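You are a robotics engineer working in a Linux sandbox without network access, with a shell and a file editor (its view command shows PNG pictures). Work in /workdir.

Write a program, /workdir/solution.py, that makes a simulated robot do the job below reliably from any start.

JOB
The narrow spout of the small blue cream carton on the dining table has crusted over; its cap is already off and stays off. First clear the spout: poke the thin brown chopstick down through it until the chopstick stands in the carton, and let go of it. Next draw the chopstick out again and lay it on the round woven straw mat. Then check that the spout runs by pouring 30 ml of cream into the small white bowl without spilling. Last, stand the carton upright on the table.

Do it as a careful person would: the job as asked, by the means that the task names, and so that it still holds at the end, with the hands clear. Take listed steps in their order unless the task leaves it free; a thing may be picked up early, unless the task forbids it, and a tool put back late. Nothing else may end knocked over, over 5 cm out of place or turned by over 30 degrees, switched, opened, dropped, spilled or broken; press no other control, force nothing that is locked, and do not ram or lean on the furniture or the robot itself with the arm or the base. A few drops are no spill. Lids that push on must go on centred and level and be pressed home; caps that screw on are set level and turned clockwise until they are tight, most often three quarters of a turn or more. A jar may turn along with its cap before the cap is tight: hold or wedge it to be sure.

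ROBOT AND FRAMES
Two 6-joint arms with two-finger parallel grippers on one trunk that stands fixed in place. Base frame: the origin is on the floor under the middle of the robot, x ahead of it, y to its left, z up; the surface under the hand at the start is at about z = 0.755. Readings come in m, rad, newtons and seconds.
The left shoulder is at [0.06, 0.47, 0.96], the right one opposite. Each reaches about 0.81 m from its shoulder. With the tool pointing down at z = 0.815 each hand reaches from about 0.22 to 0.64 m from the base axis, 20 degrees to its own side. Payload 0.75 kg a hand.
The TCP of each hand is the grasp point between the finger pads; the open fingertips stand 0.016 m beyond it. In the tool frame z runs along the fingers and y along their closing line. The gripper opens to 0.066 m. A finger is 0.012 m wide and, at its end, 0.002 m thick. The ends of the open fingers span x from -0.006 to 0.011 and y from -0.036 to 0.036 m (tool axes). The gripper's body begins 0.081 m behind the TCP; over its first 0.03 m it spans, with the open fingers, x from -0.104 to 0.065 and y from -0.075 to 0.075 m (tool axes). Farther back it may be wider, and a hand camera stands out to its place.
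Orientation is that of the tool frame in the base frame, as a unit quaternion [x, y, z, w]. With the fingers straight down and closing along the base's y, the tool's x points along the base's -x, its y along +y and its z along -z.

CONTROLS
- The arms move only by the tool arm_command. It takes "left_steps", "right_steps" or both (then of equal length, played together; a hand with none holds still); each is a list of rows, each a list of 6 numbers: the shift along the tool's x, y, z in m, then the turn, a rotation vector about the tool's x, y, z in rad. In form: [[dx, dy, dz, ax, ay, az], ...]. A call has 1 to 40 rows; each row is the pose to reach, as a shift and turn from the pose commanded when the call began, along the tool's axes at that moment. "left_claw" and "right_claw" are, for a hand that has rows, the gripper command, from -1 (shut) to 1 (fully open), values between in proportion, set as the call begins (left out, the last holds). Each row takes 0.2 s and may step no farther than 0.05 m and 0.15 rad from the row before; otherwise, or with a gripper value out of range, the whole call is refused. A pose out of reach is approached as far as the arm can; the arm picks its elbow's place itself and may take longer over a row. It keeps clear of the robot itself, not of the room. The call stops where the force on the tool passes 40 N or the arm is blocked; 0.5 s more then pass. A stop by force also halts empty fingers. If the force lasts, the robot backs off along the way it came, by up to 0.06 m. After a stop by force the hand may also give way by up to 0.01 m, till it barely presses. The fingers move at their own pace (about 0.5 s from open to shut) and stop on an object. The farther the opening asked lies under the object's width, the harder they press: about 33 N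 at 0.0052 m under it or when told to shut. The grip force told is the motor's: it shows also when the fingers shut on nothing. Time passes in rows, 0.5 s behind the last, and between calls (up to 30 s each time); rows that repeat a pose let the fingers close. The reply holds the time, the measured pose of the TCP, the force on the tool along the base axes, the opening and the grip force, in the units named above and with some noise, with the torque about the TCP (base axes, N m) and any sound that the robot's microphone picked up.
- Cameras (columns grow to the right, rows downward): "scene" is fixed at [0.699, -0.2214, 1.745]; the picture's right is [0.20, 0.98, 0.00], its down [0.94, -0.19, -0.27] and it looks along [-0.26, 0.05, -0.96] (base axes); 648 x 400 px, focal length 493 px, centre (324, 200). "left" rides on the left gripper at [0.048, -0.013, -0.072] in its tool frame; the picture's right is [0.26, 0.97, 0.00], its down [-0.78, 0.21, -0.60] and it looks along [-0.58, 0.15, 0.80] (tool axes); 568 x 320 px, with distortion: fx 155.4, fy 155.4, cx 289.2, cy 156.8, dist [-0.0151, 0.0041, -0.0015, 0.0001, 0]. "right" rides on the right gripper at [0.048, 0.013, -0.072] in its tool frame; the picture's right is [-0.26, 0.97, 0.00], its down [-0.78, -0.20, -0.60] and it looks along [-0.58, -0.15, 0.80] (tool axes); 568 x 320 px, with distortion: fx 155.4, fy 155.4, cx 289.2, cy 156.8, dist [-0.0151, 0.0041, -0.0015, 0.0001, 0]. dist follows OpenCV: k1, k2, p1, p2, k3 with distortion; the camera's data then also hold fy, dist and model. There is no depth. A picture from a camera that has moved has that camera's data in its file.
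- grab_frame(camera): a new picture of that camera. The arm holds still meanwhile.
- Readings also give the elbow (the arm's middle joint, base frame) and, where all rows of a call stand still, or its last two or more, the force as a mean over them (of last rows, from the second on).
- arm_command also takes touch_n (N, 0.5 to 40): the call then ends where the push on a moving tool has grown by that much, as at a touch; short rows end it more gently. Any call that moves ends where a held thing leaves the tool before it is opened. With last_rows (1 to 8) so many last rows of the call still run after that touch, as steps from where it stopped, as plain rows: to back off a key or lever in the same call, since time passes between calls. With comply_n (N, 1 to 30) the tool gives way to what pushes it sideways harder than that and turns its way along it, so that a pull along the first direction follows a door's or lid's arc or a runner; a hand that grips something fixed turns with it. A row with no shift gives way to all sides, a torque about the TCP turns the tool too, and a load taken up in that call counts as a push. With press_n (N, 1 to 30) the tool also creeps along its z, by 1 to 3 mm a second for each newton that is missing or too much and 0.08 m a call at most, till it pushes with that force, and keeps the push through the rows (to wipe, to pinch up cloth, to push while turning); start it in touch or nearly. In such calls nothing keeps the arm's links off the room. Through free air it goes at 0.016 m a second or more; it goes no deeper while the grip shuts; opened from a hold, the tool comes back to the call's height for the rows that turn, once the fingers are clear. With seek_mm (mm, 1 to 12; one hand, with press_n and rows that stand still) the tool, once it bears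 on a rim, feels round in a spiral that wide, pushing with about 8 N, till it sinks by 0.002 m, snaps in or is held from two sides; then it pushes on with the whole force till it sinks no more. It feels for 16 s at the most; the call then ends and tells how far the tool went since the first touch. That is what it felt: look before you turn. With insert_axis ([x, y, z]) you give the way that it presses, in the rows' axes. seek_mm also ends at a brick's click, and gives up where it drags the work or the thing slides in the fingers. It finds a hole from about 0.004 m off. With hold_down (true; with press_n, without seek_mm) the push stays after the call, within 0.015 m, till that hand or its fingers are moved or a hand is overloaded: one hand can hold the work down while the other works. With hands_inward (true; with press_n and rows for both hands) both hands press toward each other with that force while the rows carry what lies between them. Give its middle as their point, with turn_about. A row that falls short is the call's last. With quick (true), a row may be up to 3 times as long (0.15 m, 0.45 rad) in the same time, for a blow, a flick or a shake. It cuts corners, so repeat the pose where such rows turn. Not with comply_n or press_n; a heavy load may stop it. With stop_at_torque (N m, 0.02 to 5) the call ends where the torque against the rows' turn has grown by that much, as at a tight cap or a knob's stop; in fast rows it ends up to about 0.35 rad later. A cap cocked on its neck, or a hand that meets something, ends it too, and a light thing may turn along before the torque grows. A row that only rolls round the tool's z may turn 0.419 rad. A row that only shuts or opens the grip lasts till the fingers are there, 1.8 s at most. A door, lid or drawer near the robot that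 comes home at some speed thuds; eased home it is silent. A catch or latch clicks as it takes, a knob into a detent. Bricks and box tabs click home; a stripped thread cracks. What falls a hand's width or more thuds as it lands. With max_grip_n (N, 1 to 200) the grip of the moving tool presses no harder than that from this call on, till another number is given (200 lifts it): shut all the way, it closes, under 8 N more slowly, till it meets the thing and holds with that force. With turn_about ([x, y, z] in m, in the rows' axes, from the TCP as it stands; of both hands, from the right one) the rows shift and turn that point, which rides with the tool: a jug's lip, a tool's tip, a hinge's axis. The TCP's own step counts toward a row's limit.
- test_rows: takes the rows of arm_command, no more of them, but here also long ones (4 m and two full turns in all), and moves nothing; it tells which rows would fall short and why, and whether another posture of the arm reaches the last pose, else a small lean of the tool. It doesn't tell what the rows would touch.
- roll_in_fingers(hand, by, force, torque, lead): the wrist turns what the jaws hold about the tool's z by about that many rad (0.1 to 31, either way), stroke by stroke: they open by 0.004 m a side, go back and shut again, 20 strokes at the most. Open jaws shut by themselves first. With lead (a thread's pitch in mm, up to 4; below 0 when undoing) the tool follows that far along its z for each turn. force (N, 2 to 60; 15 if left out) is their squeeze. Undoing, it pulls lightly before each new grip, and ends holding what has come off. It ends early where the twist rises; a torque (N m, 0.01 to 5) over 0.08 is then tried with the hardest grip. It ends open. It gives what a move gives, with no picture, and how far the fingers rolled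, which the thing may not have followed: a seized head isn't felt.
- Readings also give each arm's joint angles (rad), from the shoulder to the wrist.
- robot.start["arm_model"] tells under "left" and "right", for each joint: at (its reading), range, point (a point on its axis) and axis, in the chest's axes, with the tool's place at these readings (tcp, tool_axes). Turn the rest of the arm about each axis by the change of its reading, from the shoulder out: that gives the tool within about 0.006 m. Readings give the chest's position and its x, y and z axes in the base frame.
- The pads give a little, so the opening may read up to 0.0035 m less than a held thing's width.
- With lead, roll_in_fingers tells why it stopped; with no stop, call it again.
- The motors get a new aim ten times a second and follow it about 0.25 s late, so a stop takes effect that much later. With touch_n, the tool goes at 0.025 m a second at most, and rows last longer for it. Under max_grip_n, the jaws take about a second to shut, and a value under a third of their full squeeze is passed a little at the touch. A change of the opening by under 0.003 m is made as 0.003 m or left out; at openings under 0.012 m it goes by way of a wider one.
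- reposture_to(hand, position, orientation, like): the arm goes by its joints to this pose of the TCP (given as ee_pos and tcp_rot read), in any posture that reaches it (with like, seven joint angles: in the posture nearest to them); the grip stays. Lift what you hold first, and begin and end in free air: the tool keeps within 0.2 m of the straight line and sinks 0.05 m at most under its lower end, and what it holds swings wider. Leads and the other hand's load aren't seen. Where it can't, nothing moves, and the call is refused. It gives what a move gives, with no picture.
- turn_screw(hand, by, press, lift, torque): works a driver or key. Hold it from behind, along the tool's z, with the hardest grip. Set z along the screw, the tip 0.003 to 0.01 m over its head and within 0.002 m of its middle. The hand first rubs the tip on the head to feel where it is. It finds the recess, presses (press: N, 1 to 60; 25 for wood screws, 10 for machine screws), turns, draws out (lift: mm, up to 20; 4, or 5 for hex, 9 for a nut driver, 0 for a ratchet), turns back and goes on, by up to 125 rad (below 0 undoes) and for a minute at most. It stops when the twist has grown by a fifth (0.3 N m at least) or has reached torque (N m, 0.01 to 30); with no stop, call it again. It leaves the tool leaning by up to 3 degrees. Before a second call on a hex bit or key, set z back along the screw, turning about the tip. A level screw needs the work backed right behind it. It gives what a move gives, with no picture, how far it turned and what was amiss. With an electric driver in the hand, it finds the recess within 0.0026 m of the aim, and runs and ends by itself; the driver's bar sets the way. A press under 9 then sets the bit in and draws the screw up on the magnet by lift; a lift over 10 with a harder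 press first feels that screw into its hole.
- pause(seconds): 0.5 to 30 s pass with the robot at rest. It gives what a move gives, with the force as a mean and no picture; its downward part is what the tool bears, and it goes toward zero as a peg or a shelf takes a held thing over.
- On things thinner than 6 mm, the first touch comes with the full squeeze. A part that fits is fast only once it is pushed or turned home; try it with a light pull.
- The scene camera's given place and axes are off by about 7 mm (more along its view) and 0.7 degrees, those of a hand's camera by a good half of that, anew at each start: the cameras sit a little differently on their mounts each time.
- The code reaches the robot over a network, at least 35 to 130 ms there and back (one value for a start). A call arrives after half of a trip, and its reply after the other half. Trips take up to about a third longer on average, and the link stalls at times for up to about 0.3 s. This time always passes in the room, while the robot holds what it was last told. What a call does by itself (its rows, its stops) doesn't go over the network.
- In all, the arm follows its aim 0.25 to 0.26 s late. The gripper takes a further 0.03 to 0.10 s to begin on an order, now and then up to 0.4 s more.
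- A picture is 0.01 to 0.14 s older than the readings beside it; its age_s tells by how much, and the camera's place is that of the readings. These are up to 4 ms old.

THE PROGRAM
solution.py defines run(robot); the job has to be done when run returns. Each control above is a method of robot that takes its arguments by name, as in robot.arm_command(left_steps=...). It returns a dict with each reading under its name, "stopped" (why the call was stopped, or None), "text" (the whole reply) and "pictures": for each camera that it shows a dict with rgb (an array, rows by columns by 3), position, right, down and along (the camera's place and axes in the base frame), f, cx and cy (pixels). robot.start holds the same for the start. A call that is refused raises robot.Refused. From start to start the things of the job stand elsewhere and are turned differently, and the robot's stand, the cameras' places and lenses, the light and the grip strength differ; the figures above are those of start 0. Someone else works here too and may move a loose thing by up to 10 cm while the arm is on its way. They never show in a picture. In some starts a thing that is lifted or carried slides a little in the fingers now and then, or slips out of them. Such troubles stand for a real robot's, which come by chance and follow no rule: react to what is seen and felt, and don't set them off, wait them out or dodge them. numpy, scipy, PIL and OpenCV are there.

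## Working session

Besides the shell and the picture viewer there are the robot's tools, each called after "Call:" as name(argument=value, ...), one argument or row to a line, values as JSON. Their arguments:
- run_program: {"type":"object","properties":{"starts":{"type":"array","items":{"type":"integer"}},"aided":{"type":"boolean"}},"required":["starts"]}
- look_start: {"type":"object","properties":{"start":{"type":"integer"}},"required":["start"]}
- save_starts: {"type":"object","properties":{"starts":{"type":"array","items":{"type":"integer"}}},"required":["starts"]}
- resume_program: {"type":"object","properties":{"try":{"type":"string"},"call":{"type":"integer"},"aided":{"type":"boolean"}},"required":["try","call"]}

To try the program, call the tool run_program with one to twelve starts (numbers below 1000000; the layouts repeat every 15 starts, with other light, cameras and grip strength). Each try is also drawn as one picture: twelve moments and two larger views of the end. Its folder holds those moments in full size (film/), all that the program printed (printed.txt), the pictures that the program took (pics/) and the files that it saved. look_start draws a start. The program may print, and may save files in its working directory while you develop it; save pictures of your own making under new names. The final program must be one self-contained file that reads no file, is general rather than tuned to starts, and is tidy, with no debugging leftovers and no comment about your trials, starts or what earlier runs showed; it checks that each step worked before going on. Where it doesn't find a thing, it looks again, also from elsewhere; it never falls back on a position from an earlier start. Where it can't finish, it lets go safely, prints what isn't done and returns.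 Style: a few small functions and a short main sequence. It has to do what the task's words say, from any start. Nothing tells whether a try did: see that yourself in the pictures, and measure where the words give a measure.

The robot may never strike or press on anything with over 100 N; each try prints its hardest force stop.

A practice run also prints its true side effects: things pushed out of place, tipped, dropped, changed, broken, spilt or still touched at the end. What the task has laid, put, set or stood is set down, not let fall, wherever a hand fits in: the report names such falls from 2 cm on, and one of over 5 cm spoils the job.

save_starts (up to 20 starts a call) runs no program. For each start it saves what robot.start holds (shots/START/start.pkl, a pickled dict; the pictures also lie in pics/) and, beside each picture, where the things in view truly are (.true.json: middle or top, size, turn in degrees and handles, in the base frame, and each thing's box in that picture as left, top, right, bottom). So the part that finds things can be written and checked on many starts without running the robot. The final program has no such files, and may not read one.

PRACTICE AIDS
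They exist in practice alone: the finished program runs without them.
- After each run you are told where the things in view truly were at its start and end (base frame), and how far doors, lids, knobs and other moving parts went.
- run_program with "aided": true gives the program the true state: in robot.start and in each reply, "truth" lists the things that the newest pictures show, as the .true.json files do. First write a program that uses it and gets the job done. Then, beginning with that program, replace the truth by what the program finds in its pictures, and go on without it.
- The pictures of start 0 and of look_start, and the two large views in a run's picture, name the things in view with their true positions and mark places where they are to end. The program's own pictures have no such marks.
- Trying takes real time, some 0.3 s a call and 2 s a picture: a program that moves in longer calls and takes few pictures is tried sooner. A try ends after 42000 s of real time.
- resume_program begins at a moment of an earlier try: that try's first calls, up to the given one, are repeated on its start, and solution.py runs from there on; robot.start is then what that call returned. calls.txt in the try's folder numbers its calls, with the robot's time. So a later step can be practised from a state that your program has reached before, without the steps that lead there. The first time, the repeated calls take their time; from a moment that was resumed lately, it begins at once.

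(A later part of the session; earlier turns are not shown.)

```bash
cd /workdir && cat src/a_base.py
```

```text
"""Clear the carton's spout with the chopstick, lay that on the mat, pour 30 ml, stand the carton up.

The right hand does the work and the left one lends its camera. Things are found by matching their
known outlines to the edges in the pictures; the same match over a first round of pictures tells how
far the joints and cameras are off. Lengths are in m, angles in rad, poses are 4 x 4 matrices.
"""
from collections import namedtuple
from contextlib import suppress
from itertools import combinations, product

import cv2
import numpy as np
from numpy import pi, radians
from numpy.linalg import inv, norm
from scipy.ndimage import gaussian_filter1d, map_coordinates
from scipy.spatial.distance import cdist
from scipy.spatial.transform import Rotation

X, Y, Z = np.eye(3)
TABLE = 0.755
CARTON_FLOOR, SPOUT, BOWL_RIM, MAT_TOP = 0.004, 0.133, 0.042, 0.004      # heights over the table
MAT_RADIUS, STICK_RADIUS, STICK_HALF = 0.14, 0.003, 0.11
LEAST_WIDTH = {'stick': 0.0012, 'carton': 0.045}                        # of the fingers that hold it
WANTED_ML = 30


class Failure(Exception):
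    """A step of the job cannot be finished."""


# ---------------------------------------------------------------------------------------- geometry

def move(shift):
    pose = np.tile(np.eye(4), np.shape(shift)[:-1] + (1, 1))
    pose[..., :3, 3] = shift
    return pose


def twist(step):
    """The pose given by a shift and a rotation vector."""
    pose = move(step[..., :3])
    pose[..., :3, :3] = Rotation.from_rotvec(step[..., 3:]).as_matrix()
    return pose


def turn(axis, angle):
    return twist(np.multiply.outer(angle, np.r_[0.0, 0, 0, axis]))


def gap(start, end):
    """The shift and rotation vector that lead from one pose to another, in the first one's axes."""
    step = inv(start) @ end
    return np.concatenate([step[..., :3, 3], Rotation.from_matrix(step[..., :3, :3]).as_rotvec()], -1)


def aim(heading, pitch, roll=0.0):
    """Fingers toward a heading and pitched down; at roll 0 the hand's camera is underneath."""
    return turn(Z, heading) @ turn(Y, pi / 2 + pitch) @ turn(Z, roll)


def bearing(vector):
    return np.arctan2(vector[1], vector[0])


def swing(start, end):
    """The shortest rotation that takes one direction to another."""
    return twist(np.r_[0, 0, 0, Rotation.align_vectors(end, start)[0].as_rotvec()])


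def through(path, stride, angle):
    """Poses along straight lines through a path, at most a stride and an angle apart."""
    poses = []
    for start, end in zip(path, path[1:]):
        step = gap(start, end)
        count = int(max(norm(step[:3]) / stride, norm(step[3:]) / angle)) + 1
        poses.extend(start @ twist(np.outer(np.arange(1, count + 1) / count, step)))
    return np.array(poses)


def grid(*axes):
    return np.stack(np.meshgrid(*axes, indexing='ij'), -1).reshape(-1, len(axes))


def every(first, second):
    """Each of the first poses followed by each of the second."""
    return (first[:, None] @ second).reshape(-1, 4, 4)


def carried(pose, balls):
    """Balls (rows of x, y, z, radius) that ride on a pose."""
    centres = balls[:, :3] @ pose[..., :3, :3].swapaxes(-1, -2) + pose[..., None, :3, 3]
    return np.concatenate([centres, np.broadcast_to(balls[:, 3:], centres.shape[:-1] + (1,))], -1)


# -------------------------------------------------------------------------------------------- arms

LOWEST = np.array([-3.054, -1.815, 0.2, -3.054, -1.833, -3.054])
HIGHEST = np.array([3.054, 1.222, 3.107, 3.054, 2.199, 3.054])
FRICTION = np.array([0.004, 0.034, 0.013, 0.002, 0.005, 0.004])         # each joint's dead band
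UPPER_ARM, FOREARM, HAND = np.array([0.0595, 0, 0.3]), 0.3, 0.2
FULL_OPENING, HAND_CAMERA = 0.066, np.array([0.048, 0, -0.072])
UPPER_BALLS = grid([0], [0], np.linspace(0, 0.3, 7), [0.06])
FORE_BALLS = grid([0], [0], np.linspace(0, FOREARM, 9), [0.042])
HAND_BALLS = np.vstack([
    grid([-0.017, 0.017], [-0.058, -0.03, 0, 0.03, 0.058], [-0.094], [0.021]),
    grid([0], [0], [-0.125, -0.16], [0.037]), grid([0.05], [-0.013, 0.013], [-0.08], [0.018]),
    [[-0.05, 0, -0.11, 0.022], [-0.085, 0, -0.108, 0.032]]])
FINGER_BALLS = np.array([                                               # y counts outward from the pad
    [0.001, 0.001, 0.012, 0.007], [0.002, 0.002, 0.005, 0.008], [0.002, 0.003, -0.002, 0.010],
    [0.003, 0.005, -0.011, 0.013], [0.003, 0.009, -0.023, 0.017], [0.003, 0.016, -0.038, 0.023],
    [0.003, 0.016, -0.052, 0.024], [0.003, 0.012, -0.068, 0.022]])


class Arm:
    """One arm. error holds its joints' offsets, its base's shift and its camera's shift and turn."""

    def __init__(self, robot, side, reading):
        left = side == 'left'
        self.robot, self.side, self.reading = robot, side, reading
        self.signs = np.array([-1, 1, 1, -1, 1, -1]) if left else np.ones(6)
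        self.shoulder = np.add(reading['chest position'], [0.06, 0.47 if left else -0.47, 0])
        self.error = np.zeros(15)
        self.ordered, self.sense = self.q, np.ones(6)

    @property
    def q(self):
        return np.delete(self.reading[self.side + '_joint angles'], 2) * self.signs

    @property
    def flip(self):
        return np.sign(self.q[4] + self.error[4])

    @property
    def opening(self):
        return self.reading[self.side + '_gripper_width']

    def links(self, q, corrected=True):
        """Poses of the upper arm, the forearm and the tool."""
        q = (q + corrected * self.error[:6]).T
        upper = move(self.shoulder + corrected * self.error[6:9]) @ turn(Z, q[0]) @ turn(Y, q[1])
        fore = upper @ move(UPPER_ARM) @ turn(Y, q[2])
        wrist = fore @ move(FOREARM * Z) @ turn(Z, q[3]) @ turn(Y, q[4]) @ turn(Z, q[5])
        return upper, fore, wrist @ move(HAND * Z)

    def tool(self):
        return self.links(self.q)[2]

    def joints(self, poses, flip):
        """Joint angles for tool poses, with the wrist bent one way (flip = 1) or the other (-1)."""
        wrist = poses[:, :3, 3] - HAND * poses[:, :3, 2] - self.shoulder - self.error[6:9]
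        upper, slant = norm(UPPER_ARM), np.arctan2(UPPER_ARM[0], UPPER_ARM[2])
        bend = np.arccos(np.clip((norm(wrist, axis=1) ** 2 - upper ** 2 - FOREARM ** 2)
                                 / (2 * upper * FOREARM), -1, 1))
        lean = (np.arctan2(norm(wrist[:, :2], axis=1), wrist[:, 2]) - slant
                - np.arctan2(FOREARM * np.sin(bend), upper + FOREARM * np.cos(bend)))
        rest = turn(Y, -lean - bend - slant) @ turn(Z, -bearing(wrist.T)) @ poses
        return np.c_[bearing(wrist.T), lean, bend + slant,
                     np.arctan2(flip * rest[:, 1, 2], flip * rest[:, 0, 2]),
                     flip * np.arccos(np.clip(rest[:, 2, 2], -1, 1)),
                     np.arctan2(flip * rest[:, 2, 1], -flip * rest[:, 2, 0])] - self.error[:6]

    def slack(self, q):
        """How far a run of postures stays from joint limits, a straight elbow and a straight wrist."""
        true = q + self.error[:6]
        if np.abs(np.diff(q, axis=0)).max(initial=0) > 1.2:
            return -1
        return min((q - LOWEST).min(), (HIGHEST - q).min(),
                   true[:, 2].min() - 0.35, np.abs(q[:, 4]).min() - 0.12)

    def balls(self, q, opening):
        """Balls that cover the arm without its fingers, and balls that cover the fingers."""
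        upper, fore, tool = self.links(q)
        finger = FINGER_BALLS + [0, opening / 2, 0, 0]
        body = [carried(upper, UPPER_BALLS), carried(fore, FORE_BALLS), carried(tool, HAND_BALLS)]
        return np.concatenate(body, -2), carried(tool, np.vstack([finger, finger * [1, -1, 1, 1]]))

    def sweep(self, *route):
        """Postures, one for each row, on straight lines of the joints. The wrist passes its straight
        place with the other joints at rest, so that the robot finds the same posture for each pose."""
        corners = [route[0]]
        for a, b in zip(route, route[1:]):
            if a[4] * b[4] < 0:
                straight = a + (b - a) * a[4] / (a[4] - b[4])
                corners += [straight + np.eye(6)[4] * np.clip(q[4], -0.25, 0.25) for q in (a, b)]
            corners.append(b)
        postures = []
        for a, b in zip(corners, corners[1:]):
            poses = self.links(np.linspace(a, b, 11))[2]
            steps = gap(poses[:-1], poses[1:])
            effort = np.r_[norm(steps[:, :3], axis=1) / 0.045, norm(steps[:, 3:], axis=1) / 0.13, np.abs(b - a) / 2]
            postures.extend(np.linspace(a, b, int(10 * effort.max()) + 2)[1:])
        return np.array(postures)

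    def play(self, postures, **options):
        """Order a run of postures, one for each row."""
        for first in range(0, len(postures), 40):
            part = np.array(postures[first:first + 40])
            rows = gap(self.links(self.ordered, corrected=False)[2], self.links(part, corrected=False)[2])
            self.reading.update(self.robot.arm_command(**{self.side + '_steps': rows.tolist()}, **options))
            self.ordered = self.q if self.reading['stopped'] else part[-1]
            if self.reading['stopped']:
                raise Failure(f"the {self.side} arm was stopped: {self.reading['stopped']}")

    def follow(self, *path, pace=1.0):
        """Move the tool in straight lines, leading each joint by its dead band."""
        wanted = self.joints(through([self.tool(), *path], 0.018 * pace, 0.08 * pace), self.flip)
        if self.slack(np.vstack([self.q, wanted])) < -0.1:
            raise Failure(f'the {self.side} arm cannot follow its path')
        last, lead, postures = self.q, self.ordered - self.q, []
        for q in wanted:
            sense = np.where(np.abs(q - last) > 0.002 * pace, np.sign(q - last), self.sense)
            lead = lead + (sense - self.sense) * FRICTION / 2
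            postures.append(q + lead)
            last, self.sense = q, sense
        self.play(postures)

    def reach(self, *path, pace=1.0):
        """Follow a path and correct what the soft joints leave undone at its end."""
        self.follow(*path, pace=pace)
        for _ in range(2):
            miss = gap(self.tool(), path[-1])
            if norm(miss[:3]) > 0.0013 or norm(miss[3:]) > 0.007:
                self.follow(path[-1])

    def roll(self, goal):
        """Turn the last joint alone, gently."""
        angle = goal - self.q[5]
        sense, count = np.sign(angle), int(abs(angle) / 0.025) + 1
        angle += (sense - self.sense[5]) * FRICTION[5] / 2
        self.sense[5] = sense
        self.play(self.ordered + np.outer(np.arange(1, count + 1) * angle / count, np.eye(6)[5]))

    def grip(self, opening, newtons=200):
        claw = {self.side + '_claw': 2 * opening / FULL_OPENING - 1}
        self.play([self.ordered] * 2, max_grip_n=newtons, **claw)
```

```bash
cd /workdir && cat src/b_vision.py
```

```text
# ------------------------------------------------------------------------------------------ vision

# outline: points, their tangents and the normals of the two faces that meet there; colour: the mix of
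# red, green and blue in which the thing stands out by about contrast; radius: that of a dark
# rod, whose contrast is taken as a log ratio so that it holds in shadows too.
Shape = namedtuple('Shape', 'outline colour contrast radius balls')


def ring(radius, height, count, first=(0, 1), second=(0, -1)):
    """A level circle between two faces whose normals are given as (outward, upward)."""
    angles = np.arange(count) * 2 * pi / count
    out = np.c_[np.cos(angles), np.sin(angles), np.zeros(count)]
    faces = [outward * out + upward * Z for outward, upward in (first, second)]
    return np.stack([radius * out + height * Z, np.cross(Z, out), *faces], 1)


def box(half):
    """The edges of a box that stands on the origin."""
    return np.array([(half * (Z + a + b + along * np.cross(a, b)), np.cross(a, b), a, b)
                     for a, b in combinations([X, -X, Y, -Y, Z, -Z], 2) if a @ b == 0
                     for along in np.linspace(-0.75, 0.75, 6)])


FLANGE = ring(0.0161, 0.125, 16, (-1, -0.4), (0, 1))
SHAPES = {
    'mat': Shape(ring(MAT_RADIUS, 0.003, 48), (-0.3, 1, -0.5), 25, 0, np.zeros((0, 4))),
    'bowl': Shape(ring(0.0452, BOWL_RIM, 32, second=(1, -0.3)), (-0.3, 0.5, 0.5), 50, 0,
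                  np.c_[ring(0.034, 0.029, 14)[:, 0], np.full(14, 0.014)]),
    'carton': Shape(np.vstack([box(np.array([0.0278, 0.0278, 0.0612])), FLANGE]), (-1, 0, 1), 45, 0,
                    np.vstack([grid([-0.015, 0.015], [-0.015, 0.015], np.linspace(0.012, 0.111, 6), [0.019]),
                               [0, 0, 0.122, 0.017]])),
    'spout': Shape(np.vstack([ring(0.0082, SPOUT, 24), FLANGE]), (-0.33, -0.33, -0.33), 40, 0, None),
    'cap': Shape(np.vstack([ring(0.0138, 0.010, 12, second=(1, 0)), ring(0.0138, 0, 12, first=(1, 0))]),
                 (-1, 0, 1), 60, 0, np.array([[0, 0, 0.002, 0.016]])),
    'stick': Shape(np.array([(along * Z, Z, X, -X) for along in np.linspace(-0.105, 0.105, 22)]),
                   (1, 0, -0.3), 0.28, STICK_RADIUS, grid([0], [0], np.linspace(-0.105, 0.105, 22), [0.006])),
}
CAMERA_SPREAD = np.r_[[0.007] * 3, [0.01] * 3]
ARM_SPREAD = np.r_[[0.035] * 6, [0.003] * 3, CAMERA_SPREAD]


class View:
    """A new picture, freed of distortion, with the postures that the arms have in it."""

    def __init__(self, cell, camera):
        picture = cell.robot.grab_frame(camera=camera)['pictures'][camera]
        self.cell, self.camera = cell, camera
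        self.postures = {side: (arm.q, arm.opening) for side, arm in cell.arms.items()}
        self.mount = move(picture['position'])
        self.mount[:3, :3] = Rotation.from_matrix(np.c_[picture['right'], picture['down'], picture['along']]).as_matrix()
        if camera in cell.arms:
            self.mount = inv(cell.arms[camera].links(cell.arms[camera].q, corrected=False)[2]) @ self.mount
        self.lens = np.array([[picture['f'], 0, picture['cx'] - 0.5],
                              [0, picture.get('fy', picture['f']), picture['cy'] - 0.5], [0, 0, 1]])
        rgb = np.asarray(picture['rgb'], np.float32)
        maps = cv2.initUndistortRectifyMap(self.lens, np.array(picture.get('dist', np.zeros(5)), float), None,
                                           self.lens, rgb.shape[1::-1], cv2.CV_32FC1)
        self.rgb = cv2.remap(cv2.GaussianBlur(rgb, (0, 0), 0.6), *maps, cv2.INTER_CUBIC,
                             borderMode=cv2.BORDER_REPLICATE)

    def eye(self):
        """The camera's pose, by what is now known of its errors."""
        pose = self.mount @ twist(self.cell.errors[self.camera][-6:])
        if self.camera == 'scene':
            return pose
        return self.cell.arms[self.camera].links(self.postures[self.camera][0])[2] @ pose

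    def tinted(self, name, colour=None):
        """The picture in a thing's colour mix; NaN where an arm or the carton is in the way."""
        balls = [part for side, arm in self.cell.arms.items() for part in arm.balls(*self.postures[side])]
        if name not in ('carton', 'spout') and 'carton' in self.cell.poses:
            balls.append(carried(self.cell.poses['carton'], SHAPES['carton'].balls))
        balls = carried(inv(self.eye()), np.vstack(balls))
        tangent = norm(balls[:, :3], axis=1) ** 2 - balls[:, 3] ** 2
        height, width = self.rgb.shape[:2]
        rays = grid(np.arange(0.5, width, 2), np.arange(0.5, height, 2), [1]) @ inv(self.lens).T
        limits = balls[tangent > 1e-3, :3] / np.sqrt(tangent[tangent > 1e-3, None])
        hidden = ((np.float32(limits) @ np.float32(rays.T)).max(0) > norm(rays, axis=1)).reshape((width + 1) // 2, -1).T
        image = self.rgb @ np.float32(colour or SHAPES[name].colour)
        image[hidden.repeat(2, 0).repeat(2, 1)[:height, :width]] = np.nan
        return np.log(np.maximum(image, 0) + 10) if SHAPES[name].radius else image

    def project(self, points, eye):
        """Pixels (column, row) of points of the base frame."""
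        seen = (points - eye[:3, 3]) @ eye[:3, :3] @ self.lens.T
        return np.moveaxis(seen[..., :2] / np.maximum(seen[..., 2:], 1e-3), -1, 0)

    def trace(self, shape, poses):
        """Pixels of a shape's outline at each pose, their outward normals (NaN where they are not on
        the silhouette) and the pixels that a metre spans there."""
        points, tangents, first, second = np.float32(shape.outline.transpose(1, 2, 0))
        local = np.float32(inv(self.eye()) @ poses)[:, :3]
        matrix = np.float32(self.lens) @ local
        seen, along = matrix[..., :3] @ points + matrix[..., 3:], matrix[..., :3] @ tangents
        depth = np.where(seen[:, 2] > 0.02, seen[:, 2], np.nan)
        pixels = seen[:, :2].swapaxes(0, 1) / depth
        right, down = along[:, :2].swapaxes(0, 1) - pixels * along[:, 2]
        side = 1
        if not shape.radius:
            viewer = -np.einsum('nij,ni->nj', local[..., :3], local[..., 3])
            facing = [viewer @ face > (face * points).sum(0) for face in (first, second)]
            side = np.where(facing[0] == facing[1], np.nan, 2 * facing[0] - 1)
        return pixels, np.array([-down, right]) * side / (np.hypot(right, down) + 1e-9), self.lens[0, 0] / depth


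def sample(image, pixels):
    return map_coordinates(image, np.nan_to_num(pixels[::-1], nan=-9), order=1, cval=np.nan)


def contrast(image, shape, pixels, normals, scale, span):
    """How much the picture looks like the shape's outline at these pixels, 1 being a clear edge: one
    array of that for an outline, two for the two sides of a rod."""
    def at(offset):
        return sample(image, pixels + normals * offset) / shape.contrast

    if not shape.radius:
        return np.array([at(-span) - at(span)])
    half = shape.radius * scale
    core = np.maximum(half - span, 0)
    return np.where(half > 0.8, [at(-half - span) - at(-core), at(half + span) - at(core)], np.nan)


def votes(view, name, poses, blur):
    """For each pose and outline point: up to 0.6 for an edge within blur, -0.4 for none, NaN if hidden."""
    image, result = view.tinted(name), []
    for first in range(0, len(poses), 20000):
        pixels, normals, scale = view.trace(SHAPES[name], poses[first:first + 20000])
        span = np.maximum(blur * scale, 1.8)
        result.append(np.clip(contrast(image, SHAPES[name], pixels, normals, scale, span).min(0), 0, 1) - 0.4)
    return np.concatenate(result)


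def search(views, name, poses, blur):
    """The pose that gets the most votes. The worse half drops out after each view."""
    total = np.zeros(len(poses))
    for view in sorted(views, key=lambda view: view.camera != 'scene'):
        total += np.nansum(votes(view, name, poses, blur), 1)
        if len(poses) > 5000:
            keep = total >= np.median(total)
            poses, total = poses[keep], total[keep]
    return poses[total.argmax()]


def support(views, name, pose):
    """How plainly a thing shows at a pose: 1 at best, under 0 if it is not there."""
    cast = np.concatenate([votes(view, name, pose[None], 0.0015)[0] for view in views])
    return np.nansum(cast) / 0.6 / (np.isfinite(cast).sum() + 6)


def slide(views, pose):
    """The chopstick's pose, shifted along its axis until it ends where it is seen to end."""
    shifts = np.arange(-0.044, 0.045, 0.002)
    poses = pose @ move(np.outer(shifts, Z))
    total = sum(np.nansum(votes(view, 'stick', poses, 0.0015), 1) for view in views)
    return poses[2 + (np.convolve(total, np.ones(5), 'valid') - 100 * np.abs(shifts[2:-2])).argmax()]


def edges(view, image, name, pose, window):
    """Outline points that have an edge within a window: the points, the edges' pixels, their weighted normals."""
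    shape, steps = SHAPES[name], np.linspace(-1, 1, 41)
    pixels, normals, scale = (part[..., 0, :, None] for part in view.trace(shape, pose[None]))
    reach = np.maximum(window * scale, 3)
    tried = pixels + normals * reach * steps
    sides = contrast(image, shape, tried, normals, scale, np.maximum(reach / 12, 1.3))
    found = np.minimum(sides.mean(0), 2 * sides.min(0))
    best = gaussian_filter1d(np.nan_to_num(found), 1.5).argmax(1).clip(2, 38)
    rows = np.arange(len(best))
    good = (found[rows, best] > 0.25) & (np.abs(best - 20) < 18) & np.isfinite(
        found[rows, best - 2] + found[rows, best + 2] + found[:, 20])
    return shape.outline[good, 0], tried[:, rows, best][:, good], (normals * 6 / reach)[:, good, 0]


def fit(cell, views, spreads, windows):
    """Correct the named things' poses and cameras' errors, each by about its spread, until the outlines
    meet the edges in the views. The edges are sought anew within each of the windows."""
    names = [name for name in spreads if name in SHAPES]
    before, images = dict(cell.poses), [[view.tinted(name) for name in names] for view in views]
    spread = np.concatenate(list(spreads.values()))
    cuts = np.cumsum([len(part) for part in spreads.values()])

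    def adopt(state):
        for name, part in zip(spreads, np.split(state * spread, cuts)):
            if name in names:
                pivot = cell.right.tool() if name == cell.load else before[name]
                cell.poses[name] = pivot @ twist(part) @ inv(pivot) @ before[name]
            else:
                cell.errors[name][:] = part

    def misses(state):
        adopt(state)
        result = []
        for view, found in zip(views, matches):
            eye = view.eye()
            for name, (points, pixels, normals) in zip(names, found):
                points = points @ cell.poses[name][:3, :3].T + cell.poses[name][:3, 3]
                result.append(((view.project(points, eye) - pixels) * normals).sum(0))
        return np.concatenate(result)

    state = np.concatenate([np.zeros(6) if name in names else cell.errors[name] / spreads[name]
                            for name in spreads])
    for window in windows:
        matches = [[edges(view, image, name, cell.poses[name], window) for name, image in zip(names, tints)]
                   for view, tints in zip(views, images)]
        miss, step, unit = misses(state), np.zeros(len(state)), np.eye(len(state))
        slopes = np.array([(misses(state + 1e-3 * nudge) - miss) / 1e-3 if free else 0 * miss
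                           for nudge, free in zip(unit, spread)])
        for tolerance in (4, 2, 1, 1):
            weighted = slopes / (1 + ((miss + step @ slopes) / tolerance) ** 2)
            step = -np.linalg.solve(weighted @ slopes.T + unit, weighted @ miss + state)
        state += step
        adopt(state)
```

```bash
cd /workdir && cat src/c_cell.py
```

```text
# ------------------------------------------------------------------------------- the robot's picture

# Postures high over the table; those to look from are as unlike each other as may be.
PARK = np.array([-0.5, -0.5, 2.25, 0.9, 1.3, -1.65])
RAISED = np.array([0, -0.3, 1.5, 0, 0, 0])
LOOKOUTS = {
    'left': np.array([
        [-1.1, 0.2, 1.7, 0.4, 0.3, -1.1], [-1.0, 0.3, 1.4, 0.5, 1.1, 2.2], [-1.2, 0.6, 1.0, -2.6, -1.2, 2.2],
        [-0.2, 0.8, 0.7, -0.9, 1.5, -1.7], [-0.4, 0.5, 1.5, 2.0, -0.9, -0.8], [-0.8, 0.8, 0.6, 2.8, -1.1, -2.6]]),
    'right': np.array([
        [0.6, -0.3, 2.4, 0.8, 0.3, 1.4], [1.2, -0.3, 2.3, -0.9, 0.6, -2.3], [1.2, 0.2, 1.7, -0.8, 1.4, -1.6],
        [1.0, 0.8, 0.7, 2.4, -1.5, -1.8], [1.1, 0.6, 1.1, 2.5, -1.6, 2.8], [0.2, 0.8, 0.7, 0.7, 1.8, 2.3],
        [-0.2, -0.6, 2.6, -2.2, -0.6, 1.8], [0.1, 0.6, 1.2, -2.2, -1.6, 0.7], [-0.1, 0.5, 1.2, 0.7, 1.8, -2.6],
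        [-0.2, 0.5, 1.4, 1.0, 1.5, -1.0]])}
# How freely a fit may shift and turn a thing: along its own axes or, while it is held, the tool's.
ON_TABLE = np.array([0.02, 0.02, 0, 0, 0, 0.2])
LYING = np.array([0.005, 0.0005, 0, 0, 0.05, 0])
LEANING = np.array([0.005, 0.005, 0, 0.05, 0.05, 0])
IN_FINGERS = {'stick': np.array([0.005, 0.005, 0.005, 0.03, 0.05, 0.03]),
              'carton': np.array([0.004, 0.002, 0.004, 0.01, 0.06, 0])}
SEEN, PLAIN = 0.15, 0.35                                                # supports: found, beyond doubt
PLATE_FRONT, PLATE_TOP = 0.17, 0.82                                     # the plate that bears the arms

# path: tool poses that have to be clear; later: poses after them that only have to be in reach.
Plan = namedtuple('Plan', 'cost path later q', defaults=((), None))


def table_places(name):
    """Poses that cover every way in which a thing can rest on the table."""
    if name == 'stick':
        lines = move(grid(np.arange(-0.56, 0.56, 0.004), [0], np.arange(-0.56, 0.56, 0.04)))
        level = move([0.52, -0.1, TABLE + STICK_RADIUS]) @ turn(Z, np.arange(0, pi, 0.035)) @ turn(X, pi / 2)
        poses = every(level, lines)
        return poses[(np.abs(poses[:, 0, 3] - 0.52) < 0.28) & (np.abs(poses[:, 1, 3] + 0.1) < 0.46)]
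    places = move(grid(np.arange(0.26, 0.84, 0.006), np.arange(-0.56, 0.38, 0.006), [TABLE]))
    return every(places, turn(Z, np.arange(0, pi / 2, pi / 12) if name == 'carton' else [0]))


def spout_places(carton):
    """Poses that cover every way in which the chopstick can stand in the carton."""
    play, lean = [-0.005, 0, 0.005], np.arange(-0.24, 0.25, 0.02)
    return carton @ twist(grid(play, play, [SPOUT], lean, lean, [0])) @ move((CARTON_FLOOR + STICK_HALF - SPOUT) * Z)


class Cell:
    """The arms, the cameras, where the things are and what the right hand holds."""

    def __init__(self, robot):
        self.robot, self.reading = robot, dict(robot.start)
        self.arms = {side: Arm(robot, side, self.reading) for side in ('left', 'right')}
        self.left, self.right = self.arms.values()
        self.errors = {'scene': np.zeros(6), 'left': self.left.error, 'right': self.right.error}
        self.poses = {}
        self.load = self.hold = self.origin = None      # the held thing, its pose in the tool, where it was
        self.way_out = None                             # a tool pose that frees the right hand
        self.tilt = 0                                   # the farthest that the carton has been tipped

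    def feel(self):
        """Bring the held thing's pose up to date, or notice that the fingers have lost it."""
        if self.load and self.right.opening < LEAST_WIDTH[self.load]:
            name, self.load = self.load, None
            raise Failure(f'the {name} slipped out of the fingers')
        if self.load:
            self.poses[self.load] = self.right.tool() @ self.hold

    def look(self, *cameras, wait=0.5):
        """New pictures, once the soft joints have come to rest."""
        self.reading.update(self.robot.pause(seconds=wait))
        self.feel()
        return [View(self, camera) for camera in cameras]

    def survey(self):
        """Look from many sides, find the things and learn the errors of joints and cameras."""
        self.park(self.right)
        views = []
        for side, arm in self.arms.items():
            for q in LOOKOUTS[side]:
                self.travel(arm, q)
                views += self.look(side)
            views += self.look('scene')
            self.park(arm)
            views += self.look(side)
        self.calibrate(self.look('scene') + views)

    def calibrate(self, views):
        cameras = {'scene': CAMERA_SPREAD, 'left': ARM_SPREAD, 'right': ARM_SPREAD}
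        sights = [view for view in views if view.camera == 'scene']
        for names, blur, windows in ((('carton', 'mat', 'bowl'), 0.006, (0.04, 0.03, 0.02, 0.012, 0.008)),
                                     (('carton', 'mat', 'bowl', 'cap'), 0.005, (0.012, 0.006, 0.004, 0.003))):
            for name in names:
                self.poses[name] = search(sights, name, table_places(name), blur)
            fit(self, views, {**cameras, **dict.fromkeys(names, ON_TABLE)}, windows)
            sights = views
        guess = search(views, 'stick', table_places('stick'), 0.003)
        self.poses['stick'] = self.settle_loose('stick', views, guess)[1]

    def settle(self, name, views, guess, spread, ends=False):
        """Fit a thing from a guess on, a chopstick's ends too if asked; gives its support and its pose."""
        self.poses[name] = guess
        fit(self, views, {name: spread}, (0.008, 0.005, 0.003))
        pose = self.poses.pop(name)
        pose = slide(views, pose) if ends else pose
        return support(views, name, pose), pose

    def settle_loose(self, name, views, guess):
        """The same for a thing at rest: on the table, on the mat or on the carton's floor."""
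        if name != 'stick':
            return self.settle(name, views, guess, ON_TABLE)
        if guess[2, 2] > 0.7:
            sunk = guess @ move((TABLE + CARTON_FLOOR + STICK_HALF * guess[2, 2] - guess[2, 3]) * Z)
            return self.settle(name, views, sunk, LEANING)
        height = TABLE + STICK_RADIUS + MAT_TOP * (self.from_mat(guess[:3, 3]) < MAT_RADIUS)
        level = move([*guess[:2, 3], height]) @ turn(Z, bearing(guess[:3, 2]) + pi / 2) @ turn(X, pi / 2)
        return self.settle(name, views, level, LYING, ends=True)

    def from_mat(self, point):
        return norm(point[:2] - self.poses['mat'][:2, 3])

    def locate(self, name, views):
        """Find a loose thing where it was last seen, or near that, or anywhere. False if it does not show."""
        last = self.poses[name]
        seen, pose = self.settle_loose(name, views, last)
        for within, enough, needed in ((0.13, PLAIN, PLAIN - 0.1), (np.inf, SEEN, PLAIN + 0.05)):
            if seen > enough:
                break
            for places in [table_places(name)] + ([spout_places(self.poses['carton'])] if name == 'stick' else []):
                near = places[norm(places[:, :2, 3] - last[:2, 3], axis=1) < within]
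                if len(near):
                    rival = self.settle_loose(name, views, search(views, name, near, 0.003 if name == 'stick' else 0.005))
                    if rival[0] > max(seen, needed):
                        seen, pose = rival
        self.poses[name] = pose if seen > SEEN else last
        return seen > SEEN

    def find(self, name, *cameras):
        """Locate a thing in new pictures; if it does not show, look for it from the lookouts."""
        arm = self.left if self.load else self.right
        views = self.look(*cameras)
        for q in LOOKOUTS[arm.side]:
            if self.locate(name, views):
                return
            with suppress(Failure):
                self.travel(arm, q)
            views = views[-4:] + self.look(arm.side, 'scene')
        raise Failure(f'the {name} is not to be seen')

    def confirm(self, name, views):
        """Make sure that a thing has not been moved since it was last seen; gives how far off it shows."""
        before = self.poses[name]
        self.locate(name, views)
        shift = self.poses[name][:3, 3] - before[:3, 3]
        if norm(shift) > 0.009:
            raise Failure(f'the {name} has been moved')
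        return shift

    def track(self, views, ends=False):
        """Find the held thing between the fingers, where it may have slid or turned."""
        name, tool = self.load, self.right.tool()
        guess = tool @ self.hold
        if name == 'stick':
            pivots = twist(grid([0], [-0.003, 0, 0.003], [0.006, 0.01, 0.014], [0], np.arange(-1, 1, 0.01), [0]))
            guess = search(views, name, tool @ pivots @ move(-0.01 * Z) @ self.hold, 0.003)
        seen, pose = self.settle(name, views, guess, IN_FINGERS[name], ends)
        if seen > SEEN:
            self.hold = inv(tool) @ pose
        self.feel()
        return seen > SEEN

    def clearance(self, arm, q, touch=()):
        """The least distance, over a run of postures, between an arm with its load and anything else.
        The fingers and the load may meet what is named in touch."""
        other = self.left if arm is self.right else self.right
        body, tips = arm.balls(q, arm.opening)
        body, tips = body[:, len(UPPER_BALLS):].reshape(-1, 4), tips.reshape(-1, 4)
        things = {name: carried(pose, SHAPES[name].balls) for name, pose in self.poses.items() if name != 'mat'}
        things['arm'] = np.vstack(other.balls(other.q, other.opening)) + [0, 0, 0, 0.03]
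        if self.load and arm is self.right:
            del things[self.load]
            load = carried(arm.links(q)[2] @ self.hold, SHAPES[self.load].balls)
            tips = np.vstack([tips, load.reshape(-1, 4)])
        both, least = np.vstack([body, tips]), []
        for name, balls in things.items():
            own = body if name in touch else both
            least.append((cdist(own[:, :3], balls[:, :3]) - own[:, 3:] - balls[:, 3]).min())
        own = body if 'table' in touch else both
        plate = np.maximum(both[:, 0] - PLATE_FRONT, both[:, 2] - PLATE_TOP) - both[:, 3]
        return min(*least, plate.min(), (own[:, 2] - own[:, 3]).min() - TABLE + 0.005)

    def choose(self, arm, plans, touch=(), flips=(1, -1)):
        """The cheapest plan that leaves the arm room, with the posture in which it begins."""
        self.feel()
        best, chosen = -np.inf, None
        for plan in sorted(plans, key=lambda plan: plan.cost):
            if 1 - plan.cost <= best:
                break
            path = through([plan.path[0], *plan.path], 0.03, 0.15)
            poses = np.vstack([path, through([path[-1], *plan.later], 0.05, 0.15)]) if len(plan.later) else path
            for flip in flips:
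                q = arm.joints(poses, flip)
                cost = plan.cost + 0.015 * np.abs(q[0] - arm.q).sum()
                ease = min(arm.slack(q) / 0.15, 1)
                if ease > 0.15 and ease - cost > best:
                    ease = min(ease, self.clearance(arm, q[:len(path)], touch) / 0.015)
                    if ease > 0 and ease - cost > best:
                        best, chosen = ease - cost, plan._replace(q=q[0])
        if chosen is None:
            raise Failure(f'the {arm.side} arm has no room for its next move')
        return chosen

    def travel(self, arm, goal):
        """Go to a posture by the joints, straight or else by way of raised or drawn back postures."""
        def room(postures):
            return self.clearance(arm, np.array(postures))

        self.feel()
        start = arm.ordered
        enough = min(0.04, room([start]) - 0.003, room([goal]) - 0.003)
        routes = [arm.sweep(start, goal)]
        for shares, (home, joints) in product(((0.3, 0.3), (0.6, 0.6), (0.3, 1), (1, 0.3), (1, 1)), (
                (RAISED, [0, 1, 1, 0, 0, 0]), (PARK, [0, 1, 1, 0, 0, 0]), (PARK, [1, 1, 1, 0, 0, 0]))):
            detour = [q + share * (home * arm.signs - q) * joints for q, share in zip((start, goal), shares)]
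            routes.append(arm.sweep(start, *detour, goal))
        route = max(routes, key=lambda route: min(room(route), enough))
        if room(route) < min(enough, 0.005):
            raise Failure(f'the {arm.side} arm finds no free way')
        arm.play(route)
        arm.sense = np.where(arm.q > goal, -1, 1)

    def park(self, arm):
        if np.abs(arm.q - PARK * arm.signs).max() > 0.15:
            self.travel(arm, PARK * arm.signs)
```

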